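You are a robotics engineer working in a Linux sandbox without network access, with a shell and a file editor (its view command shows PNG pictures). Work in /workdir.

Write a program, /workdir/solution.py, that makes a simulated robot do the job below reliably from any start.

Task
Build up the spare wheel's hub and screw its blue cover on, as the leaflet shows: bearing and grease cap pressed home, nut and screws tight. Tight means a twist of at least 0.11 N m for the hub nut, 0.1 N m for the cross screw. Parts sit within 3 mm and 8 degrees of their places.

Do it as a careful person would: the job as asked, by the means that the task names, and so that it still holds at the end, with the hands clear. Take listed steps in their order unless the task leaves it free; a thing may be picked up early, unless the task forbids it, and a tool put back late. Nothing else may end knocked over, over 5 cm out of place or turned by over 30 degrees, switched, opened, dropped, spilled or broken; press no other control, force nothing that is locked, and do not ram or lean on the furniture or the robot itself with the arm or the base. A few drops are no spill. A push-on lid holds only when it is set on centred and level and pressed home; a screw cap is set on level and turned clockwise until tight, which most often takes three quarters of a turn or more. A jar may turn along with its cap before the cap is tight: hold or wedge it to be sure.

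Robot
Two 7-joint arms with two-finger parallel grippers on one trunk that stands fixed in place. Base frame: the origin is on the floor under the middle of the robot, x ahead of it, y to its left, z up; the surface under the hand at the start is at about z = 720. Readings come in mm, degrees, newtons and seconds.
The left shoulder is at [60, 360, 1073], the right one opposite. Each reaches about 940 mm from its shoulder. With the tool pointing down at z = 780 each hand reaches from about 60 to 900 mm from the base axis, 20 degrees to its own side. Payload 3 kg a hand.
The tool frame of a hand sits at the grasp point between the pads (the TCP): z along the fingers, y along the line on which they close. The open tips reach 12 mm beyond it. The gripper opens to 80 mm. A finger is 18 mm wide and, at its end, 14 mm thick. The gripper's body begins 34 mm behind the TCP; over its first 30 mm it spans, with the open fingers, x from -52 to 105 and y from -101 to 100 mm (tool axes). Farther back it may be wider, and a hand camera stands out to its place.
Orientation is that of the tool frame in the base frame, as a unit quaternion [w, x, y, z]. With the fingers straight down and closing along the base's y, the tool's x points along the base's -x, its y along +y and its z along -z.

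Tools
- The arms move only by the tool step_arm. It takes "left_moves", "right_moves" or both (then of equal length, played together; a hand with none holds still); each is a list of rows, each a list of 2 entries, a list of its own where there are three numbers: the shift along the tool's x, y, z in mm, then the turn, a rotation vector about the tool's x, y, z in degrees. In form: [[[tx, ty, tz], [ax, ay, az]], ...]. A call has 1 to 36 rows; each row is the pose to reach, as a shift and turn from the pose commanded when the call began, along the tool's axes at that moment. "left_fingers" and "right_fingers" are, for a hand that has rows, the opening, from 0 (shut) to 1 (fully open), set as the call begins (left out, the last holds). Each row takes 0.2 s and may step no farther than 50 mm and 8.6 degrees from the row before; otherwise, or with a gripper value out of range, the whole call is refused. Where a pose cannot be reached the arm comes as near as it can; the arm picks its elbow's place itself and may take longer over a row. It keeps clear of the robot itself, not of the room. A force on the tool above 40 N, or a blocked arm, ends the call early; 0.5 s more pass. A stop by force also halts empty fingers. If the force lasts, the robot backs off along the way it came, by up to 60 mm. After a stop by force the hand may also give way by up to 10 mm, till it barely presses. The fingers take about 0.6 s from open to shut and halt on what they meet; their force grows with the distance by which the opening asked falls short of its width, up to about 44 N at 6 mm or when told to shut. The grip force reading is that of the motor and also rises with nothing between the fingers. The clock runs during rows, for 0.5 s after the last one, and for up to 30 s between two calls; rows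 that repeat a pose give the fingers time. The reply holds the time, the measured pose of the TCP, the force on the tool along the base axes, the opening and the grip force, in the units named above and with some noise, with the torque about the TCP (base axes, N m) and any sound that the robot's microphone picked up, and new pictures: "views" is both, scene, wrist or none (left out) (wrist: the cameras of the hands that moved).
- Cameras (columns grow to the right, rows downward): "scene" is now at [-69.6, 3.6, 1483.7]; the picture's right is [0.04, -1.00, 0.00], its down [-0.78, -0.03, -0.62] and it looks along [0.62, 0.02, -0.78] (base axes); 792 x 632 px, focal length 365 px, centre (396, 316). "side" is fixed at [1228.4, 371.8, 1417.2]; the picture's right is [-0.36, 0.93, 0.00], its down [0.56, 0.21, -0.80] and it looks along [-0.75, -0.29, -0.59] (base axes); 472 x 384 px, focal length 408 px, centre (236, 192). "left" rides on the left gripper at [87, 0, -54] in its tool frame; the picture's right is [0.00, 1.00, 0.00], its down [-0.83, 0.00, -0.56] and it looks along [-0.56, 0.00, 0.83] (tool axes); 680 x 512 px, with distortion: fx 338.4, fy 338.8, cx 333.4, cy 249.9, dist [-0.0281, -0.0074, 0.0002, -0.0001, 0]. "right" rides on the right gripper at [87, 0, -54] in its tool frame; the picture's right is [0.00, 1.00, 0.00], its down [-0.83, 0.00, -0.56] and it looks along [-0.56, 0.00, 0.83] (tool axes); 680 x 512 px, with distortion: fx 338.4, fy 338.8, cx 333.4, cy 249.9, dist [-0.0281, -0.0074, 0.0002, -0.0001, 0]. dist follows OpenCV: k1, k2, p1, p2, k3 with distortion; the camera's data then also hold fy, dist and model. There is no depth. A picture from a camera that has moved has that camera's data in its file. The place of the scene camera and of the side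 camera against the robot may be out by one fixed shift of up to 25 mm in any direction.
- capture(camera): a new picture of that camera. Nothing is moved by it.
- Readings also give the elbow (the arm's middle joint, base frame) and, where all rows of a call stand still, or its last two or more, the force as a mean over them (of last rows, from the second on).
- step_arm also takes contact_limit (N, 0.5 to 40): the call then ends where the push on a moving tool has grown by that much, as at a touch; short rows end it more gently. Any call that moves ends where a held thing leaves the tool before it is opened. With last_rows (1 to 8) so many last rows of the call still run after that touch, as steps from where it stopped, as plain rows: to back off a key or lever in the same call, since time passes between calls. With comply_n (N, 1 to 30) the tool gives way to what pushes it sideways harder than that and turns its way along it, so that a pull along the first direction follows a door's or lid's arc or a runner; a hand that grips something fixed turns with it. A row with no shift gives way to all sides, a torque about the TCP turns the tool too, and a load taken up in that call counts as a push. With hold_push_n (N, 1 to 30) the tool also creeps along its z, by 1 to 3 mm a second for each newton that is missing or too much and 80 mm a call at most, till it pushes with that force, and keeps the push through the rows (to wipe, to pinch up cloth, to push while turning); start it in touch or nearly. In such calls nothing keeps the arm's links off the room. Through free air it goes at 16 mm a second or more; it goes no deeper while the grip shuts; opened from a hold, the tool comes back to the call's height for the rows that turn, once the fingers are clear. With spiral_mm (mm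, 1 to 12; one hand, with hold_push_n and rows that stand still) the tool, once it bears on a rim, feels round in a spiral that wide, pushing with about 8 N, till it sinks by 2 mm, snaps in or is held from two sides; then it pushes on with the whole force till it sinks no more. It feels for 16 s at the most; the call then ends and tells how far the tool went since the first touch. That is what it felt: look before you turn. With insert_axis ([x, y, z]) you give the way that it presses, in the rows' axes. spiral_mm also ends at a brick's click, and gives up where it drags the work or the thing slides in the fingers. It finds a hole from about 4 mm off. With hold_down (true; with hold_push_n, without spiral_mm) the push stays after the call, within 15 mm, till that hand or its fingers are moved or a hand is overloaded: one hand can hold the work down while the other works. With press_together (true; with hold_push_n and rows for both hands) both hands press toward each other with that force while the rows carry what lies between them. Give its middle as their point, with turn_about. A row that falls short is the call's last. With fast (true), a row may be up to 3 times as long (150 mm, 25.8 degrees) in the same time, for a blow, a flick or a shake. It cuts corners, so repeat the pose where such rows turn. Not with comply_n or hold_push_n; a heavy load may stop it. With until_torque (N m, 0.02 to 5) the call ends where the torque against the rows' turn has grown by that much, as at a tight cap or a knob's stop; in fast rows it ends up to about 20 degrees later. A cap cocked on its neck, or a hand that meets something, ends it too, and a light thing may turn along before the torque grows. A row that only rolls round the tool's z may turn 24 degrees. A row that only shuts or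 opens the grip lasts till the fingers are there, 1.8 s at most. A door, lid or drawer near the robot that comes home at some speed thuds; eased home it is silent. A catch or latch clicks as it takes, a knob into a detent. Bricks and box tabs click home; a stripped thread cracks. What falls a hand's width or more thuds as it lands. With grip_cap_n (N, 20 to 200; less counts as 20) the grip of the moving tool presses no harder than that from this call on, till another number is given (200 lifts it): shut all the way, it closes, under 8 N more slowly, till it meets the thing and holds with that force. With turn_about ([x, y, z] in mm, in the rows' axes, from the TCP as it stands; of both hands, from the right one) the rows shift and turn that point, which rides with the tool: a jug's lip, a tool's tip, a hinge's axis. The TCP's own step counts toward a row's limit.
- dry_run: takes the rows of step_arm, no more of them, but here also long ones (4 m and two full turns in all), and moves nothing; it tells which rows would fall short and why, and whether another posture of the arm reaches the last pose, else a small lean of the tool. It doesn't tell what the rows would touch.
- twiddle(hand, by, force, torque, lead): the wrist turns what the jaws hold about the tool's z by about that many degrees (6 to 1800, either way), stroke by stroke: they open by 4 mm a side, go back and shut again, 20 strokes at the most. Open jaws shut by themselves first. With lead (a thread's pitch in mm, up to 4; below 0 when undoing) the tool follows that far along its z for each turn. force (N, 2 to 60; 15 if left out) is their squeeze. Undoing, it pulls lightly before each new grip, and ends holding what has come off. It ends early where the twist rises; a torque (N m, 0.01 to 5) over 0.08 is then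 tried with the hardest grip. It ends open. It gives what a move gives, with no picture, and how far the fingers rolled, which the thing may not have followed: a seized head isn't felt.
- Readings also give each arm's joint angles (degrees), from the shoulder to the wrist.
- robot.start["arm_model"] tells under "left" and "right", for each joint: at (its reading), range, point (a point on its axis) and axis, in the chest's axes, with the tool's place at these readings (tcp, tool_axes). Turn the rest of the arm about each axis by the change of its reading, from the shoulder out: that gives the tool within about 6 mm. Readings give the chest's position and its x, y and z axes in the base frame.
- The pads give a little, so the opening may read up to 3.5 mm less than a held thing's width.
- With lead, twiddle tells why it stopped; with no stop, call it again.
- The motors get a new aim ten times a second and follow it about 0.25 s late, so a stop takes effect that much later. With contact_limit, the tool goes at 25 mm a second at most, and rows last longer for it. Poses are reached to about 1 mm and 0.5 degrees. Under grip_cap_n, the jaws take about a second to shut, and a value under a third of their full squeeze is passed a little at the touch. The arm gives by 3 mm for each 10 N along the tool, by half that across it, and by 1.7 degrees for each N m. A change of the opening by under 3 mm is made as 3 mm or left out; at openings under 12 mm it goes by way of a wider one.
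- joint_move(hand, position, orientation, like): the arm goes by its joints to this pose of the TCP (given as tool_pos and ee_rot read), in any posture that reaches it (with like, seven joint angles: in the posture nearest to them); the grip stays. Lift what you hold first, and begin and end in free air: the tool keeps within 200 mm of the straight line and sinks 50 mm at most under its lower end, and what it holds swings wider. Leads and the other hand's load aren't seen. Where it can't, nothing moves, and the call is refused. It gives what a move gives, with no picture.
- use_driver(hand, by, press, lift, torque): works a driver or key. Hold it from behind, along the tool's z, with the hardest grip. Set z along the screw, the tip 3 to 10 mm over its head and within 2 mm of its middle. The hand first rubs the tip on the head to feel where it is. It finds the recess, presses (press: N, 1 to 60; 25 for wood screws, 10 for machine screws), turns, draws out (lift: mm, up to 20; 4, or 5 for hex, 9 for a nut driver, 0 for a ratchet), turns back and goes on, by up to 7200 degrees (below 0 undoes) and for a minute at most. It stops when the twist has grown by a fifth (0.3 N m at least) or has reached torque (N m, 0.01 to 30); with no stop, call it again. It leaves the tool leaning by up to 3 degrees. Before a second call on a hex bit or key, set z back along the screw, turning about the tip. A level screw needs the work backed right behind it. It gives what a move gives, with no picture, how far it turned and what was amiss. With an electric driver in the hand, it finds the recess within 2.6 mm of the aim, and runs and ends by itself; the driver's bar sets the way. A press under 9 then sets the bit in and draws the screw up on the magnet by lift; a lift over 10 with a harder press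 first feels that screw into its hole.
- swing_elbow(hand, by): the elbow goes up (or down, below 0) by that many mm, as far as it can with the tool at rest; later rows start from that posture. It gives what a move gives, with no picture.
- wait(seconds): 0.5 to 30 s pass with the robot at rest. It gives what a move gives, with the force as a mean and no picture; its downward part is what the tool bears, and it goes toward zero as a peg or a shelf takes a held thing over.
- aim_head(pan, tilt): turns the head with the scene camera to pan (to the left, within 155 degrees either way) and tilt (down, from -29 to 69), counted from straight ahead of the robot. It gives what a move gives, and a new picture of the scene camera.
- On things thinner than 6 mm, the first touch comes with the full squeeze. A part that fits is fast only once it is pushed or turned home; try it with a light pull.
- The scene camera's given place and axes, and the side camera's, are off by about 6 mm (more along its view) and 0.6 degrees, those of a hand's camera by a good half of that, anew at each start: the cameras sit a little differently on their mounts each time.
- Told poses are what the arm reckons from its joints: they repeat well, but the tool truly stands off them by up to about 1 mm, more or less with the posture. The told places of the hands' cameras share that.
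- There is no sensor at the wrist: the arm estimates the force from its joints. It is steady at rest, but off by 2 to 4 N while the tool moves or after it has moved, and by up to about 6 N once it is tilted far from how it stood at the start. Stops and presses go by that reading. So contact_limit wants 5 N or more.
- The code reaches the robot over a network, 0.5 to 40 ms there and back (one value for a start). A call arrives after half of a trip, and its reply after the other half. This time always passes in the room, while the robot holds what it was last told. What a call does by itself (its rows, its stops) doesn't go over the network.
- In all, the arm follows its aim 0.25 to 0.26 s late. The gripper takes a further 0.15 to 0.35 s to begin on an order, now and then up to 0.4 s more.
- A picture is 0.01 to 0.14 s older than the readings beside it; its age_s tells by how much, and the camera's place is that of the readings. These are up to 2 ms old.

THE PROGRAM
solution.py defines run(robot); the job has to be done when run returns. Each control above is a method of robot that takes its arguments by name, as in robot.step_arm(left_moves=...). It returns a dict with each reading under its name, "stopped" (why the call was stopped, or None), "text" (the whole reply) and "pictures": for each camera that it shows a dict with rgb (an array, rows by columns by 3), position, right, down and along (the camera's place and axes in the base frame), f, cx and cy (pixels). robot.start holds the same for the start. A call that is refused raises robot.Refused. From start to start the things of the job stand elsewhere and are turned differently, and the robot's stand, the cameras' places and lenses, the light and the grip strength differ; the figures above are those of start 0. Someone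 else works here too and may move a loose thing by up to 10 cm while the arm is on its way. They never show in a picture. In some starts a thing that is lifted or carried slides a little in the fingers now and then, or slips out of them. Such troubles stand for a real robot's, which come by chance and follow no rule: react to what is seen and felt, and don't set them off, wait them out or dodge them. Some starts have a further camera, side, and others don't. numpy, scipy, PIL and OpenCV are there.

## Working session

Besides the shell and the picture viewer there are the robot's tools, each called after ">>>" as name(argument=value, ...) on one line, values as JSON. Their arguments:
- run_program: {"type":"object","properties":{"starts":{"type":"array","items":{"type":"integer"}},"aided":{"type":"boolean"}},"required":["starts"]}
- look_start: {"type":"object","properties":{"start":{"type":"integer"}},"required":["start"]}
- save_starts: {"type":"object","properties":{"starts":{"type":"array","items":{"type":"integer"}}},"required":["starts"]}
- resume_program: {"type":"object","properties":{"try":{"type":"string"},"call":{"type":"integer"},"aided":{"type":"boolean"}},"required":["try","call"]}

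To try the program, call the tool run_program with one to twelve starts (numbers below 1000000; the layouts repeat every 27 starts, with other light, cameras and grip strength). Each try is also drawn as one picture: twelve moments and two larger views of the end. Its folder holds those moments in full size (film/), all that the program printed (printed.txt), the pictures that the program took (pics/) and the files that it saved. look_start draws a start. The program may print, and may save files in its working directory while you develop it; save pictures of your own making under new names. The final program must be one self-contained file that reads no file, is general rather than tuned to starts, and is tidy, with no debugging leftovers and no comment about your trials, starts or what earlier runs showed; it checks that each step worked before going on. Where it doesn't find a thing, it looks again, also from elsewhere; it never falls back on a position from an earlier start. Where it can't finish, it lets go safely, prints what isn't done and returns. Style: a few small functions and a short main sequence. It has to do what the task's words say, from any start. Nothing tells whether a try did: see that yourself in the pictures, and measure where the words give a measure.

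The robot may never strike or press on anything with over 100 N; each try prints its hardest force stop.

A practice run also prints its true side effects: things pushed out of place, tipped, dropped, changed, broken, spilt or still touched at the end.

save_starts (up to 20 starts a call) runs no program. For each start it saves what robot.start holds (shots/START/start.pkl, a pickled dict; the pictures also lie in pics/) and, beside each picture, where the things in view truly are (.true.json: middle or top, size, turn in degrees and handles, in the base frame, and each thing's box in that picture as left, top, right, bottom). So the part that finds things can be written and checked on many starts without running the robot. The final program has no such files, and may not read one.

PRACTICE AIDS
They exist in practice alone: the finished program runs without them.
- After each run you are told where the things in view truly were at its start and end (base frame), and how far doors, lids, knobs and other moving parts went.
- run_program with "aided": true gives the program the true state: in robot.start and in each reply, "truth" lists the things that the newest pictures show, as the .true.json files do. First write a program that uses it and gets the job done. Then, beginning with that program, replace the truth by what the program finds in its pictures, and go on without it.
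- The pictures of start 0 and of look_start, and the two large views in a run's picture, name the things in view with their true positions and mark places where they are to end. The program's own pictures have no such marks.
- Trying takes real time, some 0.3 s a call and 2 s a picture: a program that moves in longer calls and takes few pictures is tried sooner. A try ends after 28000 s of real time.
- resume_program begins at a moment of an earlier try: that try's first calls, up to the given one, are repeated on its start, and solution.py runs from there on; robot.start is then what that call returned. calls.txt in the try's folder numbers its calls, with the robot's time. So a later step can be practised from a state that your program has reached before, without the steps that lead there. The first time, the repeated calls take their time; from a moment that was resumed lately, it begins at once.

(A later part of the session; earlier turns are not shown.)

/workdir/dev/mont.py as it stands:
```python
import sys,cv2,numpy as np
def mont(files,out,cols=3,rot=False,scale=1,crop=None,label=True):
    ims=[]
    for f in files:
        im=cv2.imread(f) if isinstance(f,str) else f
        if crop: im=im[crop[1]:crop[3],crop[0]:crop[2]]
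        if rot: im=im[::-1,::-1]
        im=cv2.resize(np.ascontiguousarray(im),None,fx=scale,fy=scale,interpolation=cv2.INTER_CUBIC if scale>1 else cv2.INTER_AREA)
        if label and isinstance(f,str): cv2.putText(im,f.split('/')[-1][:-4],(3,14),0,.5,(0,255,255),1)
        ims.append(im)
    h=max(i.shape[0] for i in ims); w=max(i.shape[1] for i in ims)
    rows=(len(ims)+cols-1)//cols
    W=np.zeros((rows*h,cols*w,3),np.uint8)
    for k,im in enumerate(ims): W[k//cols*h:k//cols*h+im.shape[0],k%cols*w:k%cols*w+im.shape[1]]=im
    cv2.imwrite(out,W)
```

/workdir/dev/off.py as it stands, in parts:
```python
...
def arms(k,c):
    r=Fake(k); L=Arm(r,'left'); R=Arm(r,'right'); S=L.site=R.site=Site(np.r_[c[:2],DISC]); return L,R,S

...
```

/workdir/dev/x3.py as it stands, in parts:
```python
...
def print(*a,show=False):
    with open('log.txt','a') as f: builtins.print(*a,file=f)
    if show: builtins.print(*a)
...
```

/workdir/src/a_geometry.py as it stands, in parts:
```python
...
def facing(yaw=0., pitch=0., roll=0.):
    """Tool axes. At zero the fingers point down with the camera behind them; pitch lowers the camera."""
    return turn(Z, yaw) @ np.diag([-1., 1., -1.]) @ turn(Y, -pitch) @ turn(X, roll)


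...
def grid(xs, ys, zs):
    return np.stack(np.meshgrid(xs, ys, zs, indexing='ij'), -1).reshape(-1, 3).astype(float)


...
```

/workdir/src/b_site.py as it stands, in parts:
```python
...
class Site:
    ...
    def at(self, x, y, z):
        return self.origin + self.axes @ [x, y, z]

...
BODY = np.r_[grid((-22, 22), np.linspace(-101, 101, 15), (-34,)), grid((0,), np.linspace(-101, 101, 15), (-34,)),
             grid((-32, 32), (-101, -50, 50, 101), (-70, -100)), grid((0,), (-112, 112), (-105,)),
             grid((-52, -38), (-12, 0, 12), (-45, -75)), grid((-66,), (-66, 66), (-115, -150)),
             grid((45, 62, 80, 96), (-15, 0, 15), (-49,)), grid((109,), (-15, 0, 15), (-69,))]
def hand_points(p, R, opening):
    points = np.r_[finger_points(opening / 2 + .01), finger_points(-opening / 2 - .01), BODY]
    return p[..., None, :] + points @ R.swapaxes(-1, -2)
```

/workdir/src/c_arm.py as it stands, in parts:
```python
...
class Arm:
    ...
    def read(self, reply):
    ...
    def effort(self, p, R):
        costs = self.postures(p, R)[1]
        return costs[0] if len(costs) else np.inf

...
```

```bash
cd /workdir; cat > dev/p1.py <<'E'
exec(open('/workdir/dev/off.py').read())
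L,R,S=arms(7,(537,65))
S.leaflet=(0,0,225)
for Z0 in (723,725,727):
 res=[]
 for side in (1,-1):
  fine=(grid(np.linspace(-9,9,7),np.linspace(0,14,5),np.arange(12,-9.1,-1.))+40*Y)*[1,side,1]
  for yaw,pitch,roll in grid(np.arange(-180,180,4),np.arange(-56,56,4),np.arange(0,50,5)):
    Rr=facing(yaw,pitch,side*roll)
    if abs(Rr[0,1])<.5: continue
    f=fine@Rr.T; o=(fine*[1,-1,1])@Rr.T
    dz=Z0-f[:,2].min(); h=hand_points(np.zeros(3),Rr,80)
    rest=np.r_[h[-len(BODY):],o]
    if rest[:,2].min()+dz<734: continue
    low=f[f[:,2]+dz<732.5]
    lo=460-low[:,1].min(); hi=485-max(h[:,1].max(),f[:,1].max()); cl=(hi-lo)/2
    if cl<.5: continue
    y=(lo+hi)/2; ff=f+[0,y,dz]
    hs=[ff[np.abs(ff[:,1]-a)<1.6,2].min(initial=740)-720 for a in (465,469,473,477,480)]
    res.append((cl,side,yaw,pitch,roll,np.array(hs),y,dz,Rr))
 res.sort(key=lambda r:-r[0]+.1*r[5][1:4].mean())
 print(Z0,len(res))
 for r in res[:60:6]: print('%.1f'%r[0],*r[1:6],np.array([L.effort(S.at(x,*r[6:8]),r[8]) for x in (-70,100,280)]),(r[8][:,2]*100).round(),(r[1]*r[8][:,1]*100).round())
E
python dev/p1.py
```

```text
723 20
1.8 1 88.0 32.0 20.0 [ 5.   3.   6.2  7.8 10.9] [7.7 3.1 3.4] [ 36.  49. -80.] [-93.  21. -29.]
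1.6 1 88.0 32.0 15.0 [ 4.5  3.   6.2  9.4 10.9] [4.6 4.3 2.9] [ 28.  50. -82.] [-96.  17. -22.]
1.1 1 88.0 32.0 25.0 [ 3.8  4.6  6.2  9.4 10.9] [9.  3.6 4.2] [ 44.  47. -77.] [-90.  26. -36.]
0.6 -1 80.0 32.0 25.0 [ 4.5  4.6  6.2  9.4 10.9] [3.4 2.3 inf] [-33.  55. -77.] [ 93.   6. -36.]
725 40
2.5 1 92.0 32.0 25.0 [ 6.3  6.6  8.2 11.4 12.9] [8.6 3.4 4.1] [ 41.  49. -77.] [-91.  19. -36.]
2.0 1 84.0 32.0 10.0 [ 6.   5.   8.2 11.4 12.9] [3.6 4.6 2.4] [ 23.  50. -84.] [-97.  19. -15.]
2.0 1 96.0 32.0 25.0 [ 5.8  6.6  8.2 11.4 12.9] [8.2 3.2 4.2] [ 37.  52. -77.] [-92.  13. -36.]
1.5 -1 80.0 32.0 25.0 [ 5.   6.6  9.8 11.4 12.9] [3.3 2.2 inf] [-33.  55. -77.] [ 93.   6. -36.]
1.3 1 92.0 32.0 15.0 [ 5.   6.6  9.8 11.4 12.9] [4.  4.9 3.2] [ 24.  52. -82.] [-97.  10. -22.]
0.8 1 -76.0 -48.0 15.0 [ 7.4  5.6  7.2 11.7 13.9] [1.8 1.2 inf] [-42.  63. -65.] [ 89.  42. -17.]
0.6 1 84.0 32.0 20.0 [ 5.   6.6  9.8 11.4 12.9] [7.7 2.7 3.4] [ 39.  46. -80.] [-92.  28. -29.]
727 64
3.1 1 92.0 32.0 25.0 [ 7.   8.6 10.2 13.4 14.9] [8.5 3.3 4. ] [ 41.  49. -77.] [-91.  19. -36.]
2.8 -1 96.0 32.0 15.0 [ 7.8  8.6 10.2 13.4 14.9] [3.6 2.9 inf] [-31.  48. -82.] [ 95.  24. -22.]
2.5 1 96.0 32.0 25.0 [ 7.   8.6 11.8 13.4 14.9] [8.1 3.2 4.1] [ 37.  52. -77.] [-92.  13. -36.]
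2.1 1 88.0 32.0 10.0 [ 7.   8.6 11.8 13.4 14.9] [3.3 4.6 2.6] [ 19.  52. -84.] [-98.  13. -15.]
2.0 1 96.0 32.0 20.0 [ 7.   8.6 11.8 14.9 16.5] [4.9 4.2 3.7] [ 29.  53. -80.] [-95.   8. -29.]
1.7 1 80.0 32.0 10.0 [ 7.5  8.6 10.2 13.4 14.9] [3.8 4.2 2.3] [ 26.  48. -84.] [-95.  26. -15.]
1.3 1 84.0 32.0 20.0 [ 7.   8.6 11.8 13.4 16.5] [7.6 2.6 3.3] [ 39.  46. -80.] [-92.  28. -29.]
1.3 1 92.0 32.0 10.0 [ 7.  10.2 11.8 14.9 16.5] [3.2 4.5 2.9] [ 16.  53. -84.] [-99.   6. -15.]
1.0 1 -80.0 -48.0 10.0 [ 7.8  7.  11.5 15.9 18.1] [1.5 1.2 inf] [-30.  69. -66.] [ 95.  30. -12.]
0.6 1 -72.0 -48.0 15.0 [ 8.2  7.   9.2 13.7 18.1] [1.6 1.  inf] [-47.  60. -65.] [ 86.  48. -17.]
```

```bash
cd /workdir; cat > dev/p1.py <<'E'
exec(open('/workdir/dev/off.py').read())
L,R,S=arms(7,(537,65))
S.leaflet=(0,0,225)
res=[]
for side in (1,-1):
  fine=(grid(np.linspace(-9,9,7),np.linspace(0,14,5),np.arange(12,-9.1,-1.))+40*Y)*[1,side,1]
  for yaw,pitch,roll in grid(np.arange(60,130,2),np.arange(16,40,2),np.arange(10,50,3)):
    Rr=facing(yaw,pitch,side*roll)
    f=fine@Rr.T; o=(fine*[1,-1,1])@Rr.T; h=hand_points(np.zeros(3),Rr,80); rest=np.r_[h[-len(BODY):],o]
    for Z0 in (723,725,727):
        dz=Z0-f[:,2].min()
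        low=f[f[:,2]+dz<732.3]
        lo=460-low[:,1].min(); hi=485-max(h[:,1].max(),f[:,1].max()); cl=(hi-lo)/2
        if cl<.5: continue
        y=(lo+hi)/2; ff=f+[0,y,dz]
        hs=[ff[np.abs(ff[:,1]-a)<1.6,2].min(initial=740)-720 for a in (465,469,473,477,480)]
        res.append((cl,side,yaw,pitch,roll,np.array(hs),y,dz,Rr,Z0,rest[:,2].min()+dz))
for Z0 in (723,725,727):
  for H in (734,738,742,745):
    for side in (1,-1):
      c=[r for r in res if r[9]==Z0 and r[10]>=H and r[1]==side]
      if c:
        r=max(c,key=lambda r:r[0]); print(Z0,H,'%.1f'%r[0],*r[1:6],'%.0f'%r[10],np.array([L.effort(S.at(x,*r[6:8]),r[8]) for x in (-70,100,280)]),(r[8][:,2]*100).round(),(r[1]*r[8][:,1]*100).round())
E
python dev/p1.py
```

```text
723 734 2.0 1 90.0 32.0 25.0 [ 5.   3.   6.2  9.4 10.9] 735 [8.9 3.6 4.2] [ 42.  48. -77.] [-91.  22. -36.]
723 734 2.0 -1 90.0 32.0 25.0 [ 5.   3.   6.2  9.4 10.9] 735 [3.3 2.5 inf] [-42.  48. -77.] [ 91.  22. -36.]
723 738 0.8 1 88.0 30.0 22.0 [ 3.   4.5  6.   9.  10.5] 738 [8.  3.  3.7] [ 39.  45. -80.] [-92.  22. -32.]
723 738 0.8 -1 92.0 30.0 22.0 [ 3.   4.5  6.   9.  10.5] 738 [3.5 2.7 inf] [-39.  45. -80.] [ 92.  22. -32.]
725 734 2.6 1 90.0 32.0 25.0 [ 6.3  6.6  8.2 11.4 12.9] 737 [8.8 3.6 4.1] [ 42.  48. -77.] [-91.  22. -36.]
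725 734 2.6 -1 90.0 32.0 25.0 [ 6.3  6.6  8.2 11.4 12.9] 737 [3.3 2.4 inf] [-42.  48. -77.] [ 91.  22. -36.]
725 738 2.5 1 90.0 32.0 22.0 [ 5.8  6.6  8.2 11.4 12.9] 739 [7.9 3.  3.6] [ 37.  49. -79.] [-93.  20. -32.]
725 738 2.5 -1 90.0 32.0 22.0 [ 5.8  6.6  8.2 11.4 12.9] 739 [3.4 2.5 inf] [-37.  49. -79.] [ 93.  20. -32.]
725 742 1.2 1 86.0 30.0 19.0 [ 5.   6.5  8.  11.  12.5] 742 [7.4 3.2 3.3] [ 36.  45. -82.] [-93.  23. -28.]
725 742 1.2 -1 94.0 30.0 19.0 [ 5.   6.5  8.  11.  12.5] 742 [3.6 2.8 inf] [-36.  45. -82.] [ 93.  23. -28.]
727 734 3.4 1 94.0 34.0 22.0 [ 7.8  8.7 10.4 13.7 15.4] 737 [7.6 3.7 3.7] [ 34.  54. -77.] [-94.  14. -31.]
727 734 3.4 -1 86.0 34.0 22.0 [ 7.8  8.7 10.4 13.7 15.4] 737 [3.3 2.3 inf] [-34.  54. -77.] [ 94.  14. -31.]
727 738 3.3 1 90.0 32.0 25.0 [ 7.   8.6 10.2 13.4 14.9] 739 [8.7 3.5 4. ] [ 42.  48. -77.] [-91.  22. -36.]
727 738 3.3 -1 90.0 32.0 25.0 [ 7.   8.6 10.2 13.4 14.9] 739 [3.2 2.3 inf] [-42.  48. -77.] [ 91.  22. -36.]
727 742 1.9 1 88.0 30.0 22.0 [ 7.   8.5 11.5 13.  16. ] 742 [7.8 2.9 3.6] [ 39.  45. -80.] [-92.  22. -32.]
727 742 1.9 -1 92.0 30.0 22.0 [ 7.   8.5 11.5 13.  16. ] 742 [3.3 2.6 inf] [-39.  45. -80.] [ 92.  22. -32.]
727 745 0.8 1 82.0 28.0 13.0 [ 7.   8.4 11.2 12.6 15.5] 746 [4.5 4.1 2.8] [ 29.  42. -86.] [-95.  24. -20.]
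727 745 0.8 -1 98.0 28.0 13.0 [ 7.   8.4 11.2 12.6 15.5] 746 [3.7 3.1 inf] [-29.  42. -86.] [ 95.  24. -20.]
```

```bash
cd /workdir; wc -l src/*.py; cat dev/mk.sh; ls dev | tr '\n' ' '; ls runs | tail -5
```

```text
  137 src/a_geometry.py
   76 src/b_site.py
  187 src/c_arm.py
  103 src/d_parts.py
  140 src/e_view.py
   66 src/f_wheel.py
  206 src/g_find.py
   77 src/h_grasp.py
   65 src/i_stock.py
  112 src/j_fetch.py
   79 src/k_hub.py
   88 src/l_cover.py
   17 src/m_screws.py
   82 src/n_driver.py
   49 src/y_main.py
 1484 total
#!/bin/bash
# mk.sh extra files... : src modules + extras -> solution.py
cd /workdir; cat $(ls src/[a-y]*.py) "$@" > solution.py; python -m py_compile solution.py && wc -l solution.py
c1.py c2.py c3.py c4.py c5.py c6.py c7.py c8.py c9.py cal.pkl cam.py e1.py e10.py e11.py e12.py e13.py e2.py e3.py e4.py e5.py e6.py e7.py e8.py e9.py f1.py f1.sh fit0.py kin.py lib0.py mk.sh mont.py off.py p.sh p1.py sub.py t1.py t2.py t3.py t4.py t5.py t6.py t7.py t8.py t9.py v1.py v10.py v2.py v3.py v4.py v5.py v6.py v7.py v8.py v9.py w1.py w2.py x1.py x2.py x3.py 042_start7
043_start7
044_start7
045_start7
046_start7
```

```bash
cd /workdir; cat src/a_geometry.py src/b_site.py
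```

```text
"""Builds up the spare wheel's hub and screws its blue cover on. Units: mm, degrees, N, N m."""
import copy
from heapq import heappop, heappush
from itertools import islice

import cv2
import numpy as np
from scipy.spatial.transform import Rotation as Rot

X, Y, Z = np.eye(3)


class GiveUp(Exception):
    """A step cannot be finished."""


class Retry(Exception):
    """A step went wrong in a way that a fresh look and another go may mend."""


# ---------------------------------------------------------------- geometry

def norm(v):
    return np.linalg.norm(v, axis=-1)


def unit(v):
    return v / (norm(v)[..., None] + 1e-12)


def dot(u, v):
    return np.sum(u * v, axis=-1)


def apply(R, v):
    return np.einsum('...ij,...j->...i', R, v)


def turn(axis, degrees):
    """Rotation matrices about a unit axis."""
    a = np.radians(degrees)[..., None, None]
    K = np.cross(np.eye(3), axis)
    return np.eye(3) + np.sin(a) * K + (1 - np.cos(a)) * (K @ K)


def angle(u, v):
    return np.degrees(np.arccos(np.clip(dot(unit(u), unit(v)), -1, 1)))


def angle_about(axis, u, v):
    """The turn about axis that takes u toward v."""
    return np.degrees(np.arctan2(dot(axis, np.cross(u, v)), dot(u, v) - dot(u, axis) * dot(v, axis)))


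def angle_for(axis, u, v, product, branch):
    """The turn of u about axis that gives it this dot product with v (nan if there is none)."""
    reach = norm(np.cross(axis, u)) * norm(np.cross(axis, v))
    cosine = (product - dot(u, axis) * dot(v, axis)) / (reach + 1e-12)
    return angle_about(axis, u, v) + branch * np.degrees(np.arccos(np.where(np.abs(cosine) <= 1, cosine, np.nan)))


def facing(yaw=0., pitch=0., roll=0.):
    """Tool axes. At zero the fingers point down with the camera behind them; pitch lowers the camera."""
    return turn(Z, yaw) @ np.diag([-1., 1., -1.]) @ turn(Y, -pitch) @ turn(X, roll)


def frame(x, z):
    """Tool axes with this z, and with x as near to the given one as can be."""
    y = unit(np.cross(z, x))
    return np.c_[np.cross(y, z), y, z]


def across(axis):
    """Two unit vectors square to an axis and to each other."""
    u = unit(np.cross(Y if abs(axis[1]) < .9 else X, axis))
    return u, np.cross(axis, u)


def grid(xs, ys, zs):
    return np.stack(np.meshgrid(xs, ys, zs, indexing='ij'), -1).reshape(-1, 3).astype(float)


def cylinder_distance(points, centre, axis, radius, half):
    along = (points - centre) @ axis
    side = np.sqrt(np.maximum(dot(points - centre, points - centre) - along ** 2, 0)) - radius
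    end = np.abs(along) - half
    return np.hypot(np.maximum(side, 0), np.maximum(end, 0)) + np.minimum(np.maximum(side, end), 0)


def box_distance(points, low, high):
    out = np.maximum(np.asarray(low) - points, points - high)
    return norm(np.maximum(out, 0)) + np.minimum(out.max(-1), 0)


class Chain:
    """Kinematics of one arm."""

    def __init__(self, model, chest, chest_axes):
        self.at = np.array(model['at'])
        self.low, self.high = np.array(model['range']).T
        self.points = chest + np.array(model['point']) @ chest_axes
        self.axes = unit(np.array(model['axis']) @ chest_axes)
        self.tcp = chest + np.array(model['tcp']) @ chest_axes
        self.tool = Rot.from_matrix((np.array(model['tool_axes']) @ chest_axes).T).as_matrix()

    def forward(self, q):
        """For rows of joint angles: the TCP, the tool's axes, and each joint's point and axis."""
        R, shift, points, axes = np.tile(np.eye(3), (len(q), 1, 1)), np.zeros(3), [], []
        for point, axis, change in zip(self.points, self.axes, (q - self.at).T):
            points.append(R @ point + shift)
            axes.append(R @ axis)
            R = R @ turn(axis, change)
            shift = points[-1] - R @ point
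        return R @ self.tcp + shift, R @ self.tool, points, axes

    def inverse(self, p, R):
        """Rows of joint angles that reach a pose, one for each sampled angle of the last joint and each branch."""
        a, (shoulder, elbow, wrist, flange) = self.axes, self.points[[0, 3, 5, 6]]
        last, wrist_branch, shoulder_branch = grid(np.arange(self.low[6], self.high[6], 1.5), (1, -1), (1, -1)).T
        d = np.zeros((7, len(last)))
        d[6] = last - self.at[6]
        hand = R @ self.tool.T
        link = hand @ turn(a[6], -d[6])
        back = shoulder - (p + hand @ (flange - self.tcp) + link @ (wrist - flange))
        upper, lower = shoulder - elbow, wrist - elbow
        product = (upper @ upper + lower @ lower - dot(back, back)) / 2
        d[3] = angle_for(a[3], lower, upper, product, -np.sign(angle_about(a[3], lower, upper)))
        seen, wanted = apply(link.swapaxes(1, 2), back), turn(a[3], -d[3]) @ upper - lower
        d[5] = angle_for(a[5], seen, a[4], wanted @ a[4], wrist_branch)
        d[4] = angle_about(a[4], apply(turn(a[5], d[5]), seen), wanted)
        arm = link @ turn(a[5], -d[5]) @ turn(a[4], -d[4]) @ turn(a[3], -d[3])
        d[1] = angle_for(a[1], a[2], a[0], arm @ a[2] @ a[0], shoulder_branch)
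        d[0] = angle_about(a[0], turn(a[1], d[1]) @ a[2], arm @ a[2])
        d[2] = angle_about(a[2], a[1], turn(a[1], -d[1]) @ turn(a[0], -d[0]) @ arm @ a[1])
        middle = (self.low + self.high) / 2
        q = (self.at + d.T - middle + 180) % 360 - 180 + middle
        return q[((q > self.low) & (q < self.high)).all(1)]


# ---------------------------------------------------------------- the fixture and the hand

TABLE = 720.
BOARD = TABLE + 12
DISC = BOARD + 46                     # the wheel's floor, round the hub
BOARD_END, BOARD_SIDE, WALL = 230., 460., 485.
STANDS = [(-5., 274. + 47 * i) for i in range(4)]
POSTS = [(73.5 * sx, 73.5 * sy) for sx, sy in ((1, -1), (1, 1), (-1, -1), (-1, 1))]
PEG = (125., 280.)
CAMERA, SIGHT = np.array([87., 0, -54]), np.array([-.5627, 0, .8266])
TIP = 12.
LEAFLET_LEAN = 31.


def leaflet_foot(y, yaw):
    """The middle of the leaflet's lower edge, if it stands as near to the board as it can."""
    return np.stack([BOARD_END + 10 + 215 * np.abs(np.sin(np.radians(yaw))), y, TABLE + 0 * y], -1)


class Site:
    """The wheel on its board and what stands round it. Its axes: x away from the robot, y toward the wall."""

    def __init__(self, centre, yaw=0.):
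        self.origin, self.yaw, self.axes = centre - DISC * Z, yaw, turn(Z, yaw)
        self.leaflet = (0., 0., 330.)                 # its middle's y, its yaw and its half width
        self.parts, self.fitted, self.wood, self.surveys = [], [], None, 0
        self.unfitted = {kind: kind.count for kind in (BEARING, SPACER, SEAL, WASHER, NUT, CAP, BUSH, SCREW)}

    def at(self, x, y, z):
        return self.origin + self.axes @ [x, y, z]

    def local(self, p):
        return (p - self.origin) @ self.axes

    def ground(self, p):
        p = self.local(p)
        return np.where((p[..., 0] < BOARD_END) & (p[..., 1] < BOARD_SIDE), BOARD, TABLE)

    def floor_distance(self, points):
        p = self.local(points)
        return np.minimum(p[..., 2] - TABLE, box_distance(p, (-300, -500, 0), (BOARD_END, BOARD_SIDE, BOARD)))

    def distance(self, points):
        """How far points are from everything upright that stays where it is."""
        p = self.local(points)
        r, z = norm(p[..., :2]), p[..., 2]
        tyre = box_distance(np.stack([r, z], -1), (143, 0), (197, DISC + 28)) - 20
        rim = np.minimum(*(box_distance(np.stack([r, z], -1), (inner, 0), (150, DISC + top))
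                           for inner, top in ((124, 38), (133, 46))))
        y, yaw, half = self.leaflet
        sheet = (p - leaflet_foot(y, yaw)) @ turn(Z, yaw) @ turn(Y, LEAFLET_LEAN)
        near = [WALL - p[..., 1], tyre, rim, box_distance(sheet, (-5, -half, 0), (150, half, 320))]
        near += [cylinder_distance(p, np.array([x, y, BOARD]), Z, 9, 8) for x, y in STANDS]
        near += [part.distance(points) for part in self.fitted]
        near.append(cylinder_distance(p, np.array([*PEG, BOARD]), Z, 8, 10))
        return np.min(near, axis=0)


def finger_points(gap):
    """Points on the finger whose pad stands gap to the tool's +y side (below 0: the other finger)."""
    tip = grid(np.linspace(-9, 9, 5), np.linspace(0, 14, 4), (TIP, 6, -1, -9))
    stem = grid((-10.5, 0, 10.5), (3, 24), (-20, -30))
    return (np.r_[tip, stem] + abs(gap) * Y) * [1, np.sign(gap), 1]


BODY = np.r_[grid((-22, 22), np.linspace(-101, 101, 15), (-34,)), grid((0,), np.linspace(-101, 101, 15), (-34,)),
             grid((-32, 32), (-101, -50, 50, 101), (-70, -100)), grid((0,), (-112, 112), (-105,)),
             grid((-52, -38), (-12, 0, 12), (-45, -75)), grid((-66,), (-66, 66), (-115, -150)),
             grid((45, 62, 80, 96), (-15, 0, 15), (-49,)), grid((109,), (-15, 0, 15), (-69,))]


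def hand_points(p, R, opening):
    points = np.r_[finger_points(opening / 2 + .01), finger_points(-opening / 2 - .01), BODY]
    return p[..., None, :] + points @ R.swapaxes(-1, -2)
```

```bash
cd /workdir; cat src/c_arm.py
```

```text
# ---------------------------------------------------------------- moving an arm

class Arm:
    """One arm. Every move is reckoned from the pose that was last measured."""

    def __init__(self, robot, side):
        self.robot, self.side, self.site, self.mount = robot, side, None, np.zeros(6)
        start = robot.start
        self.chain = Chain(start['arm_model'][side], np.array(start['chest position']), np.array(start['chest axes']))
        self.held, self.snapped = None, False
        self.read(start)

    def read(self, reply):
        def value(name):
            return np.array(reply[f'{self.side}_{name}'], float)
        self.reply, self.stopped = reply, reply.get('stopped')
        self.p, self.R = value('tool_pos'), Rot.from_quat(np.roll(value('ee_rot'), -1)).as_matrix()
        self.q, self.force, self.moment = value('joint angles'), value('force'), value('moment')
        self.opening = float(value('opening'))
        self.snapped |= 'snap' in reply.get('text', '')
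        if self.held and self.opening < self.held.least:
            self.held = None
            raise Retry('a part slipped out')

    def rows(self, rows, opening=None, **options):
        if opening is not None:
            options[self.side + '_fingers'] = float(np.clip(opening / 80, 0, 1))
        self.read(self.robot.step_arm(**{self.side + '_moves': np.array(rows, float).tolist()}, **options))

    def hold(self, rows=1, **options):
        self.rows(np.zeros((rows, 2, 3)), **options)

    def move(self, p, R=None, step=45., **options):
        """A straight move. Tells whether it ran to its end."""
        R = self.R if R is None else R
        change = np.array([(p - self.p) @ self.R, Rot.from_matrix(self.R.T @ R).as_rotvec(degrees=True)])
        count = int(np.ceil(max(norm(change[0]) / step, norm(change[1]) / 8.4, 1)))
        self.rows([change * (i + 1) / count for i in range(min(count, 36))], **options)
        if count > 36 and not self.stopped:
            return self.move(p, R, step, **options)
        return not self.stopped

    def miss(self, p, R, lever):
        """How far the tool is from a pose, with a wrong turn counted at this distance."""
        return norm(p - self.p) + lever * Rot.from_matrix(self.R.T @ R).magnitude()

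    def settle(self, p, R, within=.45, lever=0.):
        """Creeps to a pose: the joints stick, so a move may end up to a millimetre off."""
        for _ in range(4):
            if self.miss(p, R, lever) > within:
                self.move(self.p + .8 * (p - self.p), R)

    def spin(self, degrees, **options):
        """Rolls the tool about its z as far as the wrist allows. Returns how far it went."""
        wrist = self.q[6]
        degrees = np.clip(degrees, wrist - self.chain.high[6] + 8, wrist - self.chain.low[6] - 8)
        count = int(abs(degrees) / 23.9) + 1
        self.rows([[np.zeros(3), Z * degrees * min(row / count, 1)] for row in range(1, count + 2)], **options)
        return wrist - self.q[6]

    def link_clearance(self, q):
        _, _, points, axes = self.chain.forward(q)
        outward = axes[5] * (1 if self.side == 'left' else -1)
        balls = [points[3] + 60 * axes[3], points[3] - 60 * axes[3], points[5] + 30 * outward,
                 points[5] - 75 * outward, (points[3] + points[5]) / 2, points[6], points[6] + 40 * axes[6]]
        balls = np.array(balls)
        return np.minimum(self.site.distance(balls), self.site.floor_distance(balls)).min(0) - 57

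    def postures(self, p, R):
        """Joint angles that reach a pose clear of the room, the best first, and what they cost."""
        q = self.chain.inverse(p, R)
        margin = np.minimum(q - self.chain.low, self.chain.high - q)
        q, margin = q[margin.min(1) > 4], margin[margin.min(1) > 4]
        if not len(q):
            return q, np.zeros(0)
        clear = self.link_clearance(q)
        shoulder, _, _, elbow, _, wrist, _ = self.chain.forward(q)[2]
        swing = angle_about(unit(wrist - shoulder), Z, elbow - shoulder)
        cost = ((np.maximum(25 - margin, 0) / 15) ** 2).sum(1) + (np.maximum(50 - clear, 0) / 25) ** 2
        cost += (swing / 30) ** 2 + (q[:, 2] / 45) ** 2 + (q[:, 4] / 120) ** 2 + np.exp(-(q[:, 5] / 10) ** 2)
        order = [i for i in np.argsort(cost) if clear[i] > 12 and abs(swing[i]) < 60 and abs(q[i, 2]) < 75]
        return q[order], cost[order]

    def effort(self, p, R):
        costs = self.postures(p, R)[1]
        return costs[0] if len(costs) else np.inf

    def way_is_free(self, first, last):
        """Whether the joints can go straight from one posture to another."""
        q = np.linspace(first, last, 24)
        p, R, _, _ = self.chain.forward(q)
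        hand = hand_points(p, R, self.opening)
        if self.held:
            hand = np.concatenate([hand, p[:, None] + self.held.load() @ R.swapaxes(1, 2)], 1)
        near = np.minimum(self.site.distance(hand), self.site.floor_distance(hand) - 25).min(1)
        for part in self.site.parts:
            near = np.minimum(near, part.distance(hand).min(1))
        near = np.minimum(near, self.link_clearance(q))
        rise = 2.5 * np.minimum(np.arange(24), np.arange(24)[::-1])
        needed = np.minimum(25, min(near[0], near[-1]) - 2 + rise)
        stray = norm(np.cross(p - p[0], unit(p[-1] - p[0]))).max()
        return (near >= needed).all() and stray < 160 and p[:, 2].min() > min(p[0, 2], p[-1, 2]) - 35

    def by_joints(self, q):
        """Tells whether the arm took up the posture."""
        p, R = (value[0] for value in self.chain.forward(q[None])[:2])
        orientation = np.roll(Rot.from_matrix(R).as_quat(), 1).tolist()
        try:
            self.read(self.robot.joint_move(hand=self.side, position=p.tolist(), orientation=orientation,
                                            like=q.tolist()))
        except self.robot.Refused:
            return False
        if self.stopped:
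            raise Retry(f'the {self.side} arm was stopped on its way')
        return True

    def detours(self, goal):
        """Postures to pass through: the present one and the goal drawn back, and some high over the work."""
        for q in (self.q, goal):
            p, R = (value[0] for value in self.chain.forward(q[None])[:2])
            for rise, retreat in ((40, 0), (90, 40), (170, 130)):
                options = self.postures(p + rise * Z - retreat * Y, R)[0]
                yield from sorted(options, key=lambda option: norm(option - q))[:1]
        for y in (60, 260) if self.side == 'left' else (-260, -60):
            for yaw in (-140, -70, 0, 70, 140):
                yield from self.postures(self.site.at(40, y, 1010), facing(yaw))[0][:1]

    def route(self, goals, barred):
        """The shortest free chain of postures to one of the goals, without the barred moves; None if there is none."""
        def free(first, last):
            return not any(norm(first - a) + norm(last - b) < 4 for a, b in barred) and self.way_is_free(first, last)
        if free(self.q, goals[0]):
            return goals[:1]
        nodes, heap, reached = [*goals, self.q, *self.detours(goals[0])], [(0, [len(goals)])], set()
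        while heap:
            cost, path = heappop(heap)
            last = path[-1]
            if last in reached or len(path) > 1 and not free(nodes[path[-2]], nodes[last]):
                continue
            if last < len(goals):
                return [nodes[i] for i in path[1:]]
            reached.add(last)
            for i in set(range(len(nodes))) - reached:
                worse = 40 * i if i < len(goals) else 0
                heappush(heap, (cost + 40 + worse + np.abs(nodes[i] - nodes[last]).max(), path + [i]))

    def travel(self, p, R):
        """Goes through free air to a pose, in a good posture. Tells whether it got there."""
        if self.site.distance(hand_points(p, R, self.opening)).min() < 1:
            return False
        goals, barred = self.postures(p, R)[0][:16:5], []
        while len(goals) and len(barred) < 12:
            route = self.route(goals, barred)
            if route is None:
                break
            refused = next((q for q in route if not self.by_joints(q)), None)
            if refused is None:
                return True
            barred.append((self.q, refused))
        return False

    def look(self):
        return View(self.robot.capture(camera=self.side)['pictures'][self.side], self.mount, self.opening)

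    def look_at(self, target, distance, choices):
        """A picture of a point, with the first of these tool orientations that can be reached; else None."""
        for R in choices:
            p = target - R @ (CAMERA + SIGHT * distance)
            if min(room(self.site, p, R, self.opening, self.site.parts)) > 12 and self.travel(p, R):
                return self.look()

    def go(self, p, R):
        if not self.travel(p, R):
            raise Retry(f'the {self.side} arm found no way')

    def feel(self, p, step=2., force=6.):
        """A slow move that ends at a touch. Tells whether there was one."""
        return not self.move(p, step=step, contact_limit=force)

    def grip(self, force=200):
        self.hold(3, opening=0, grip_cap_n=force)

    def release(self, opening):
        self.held = None
        self.hold(3, opening=opening)
```

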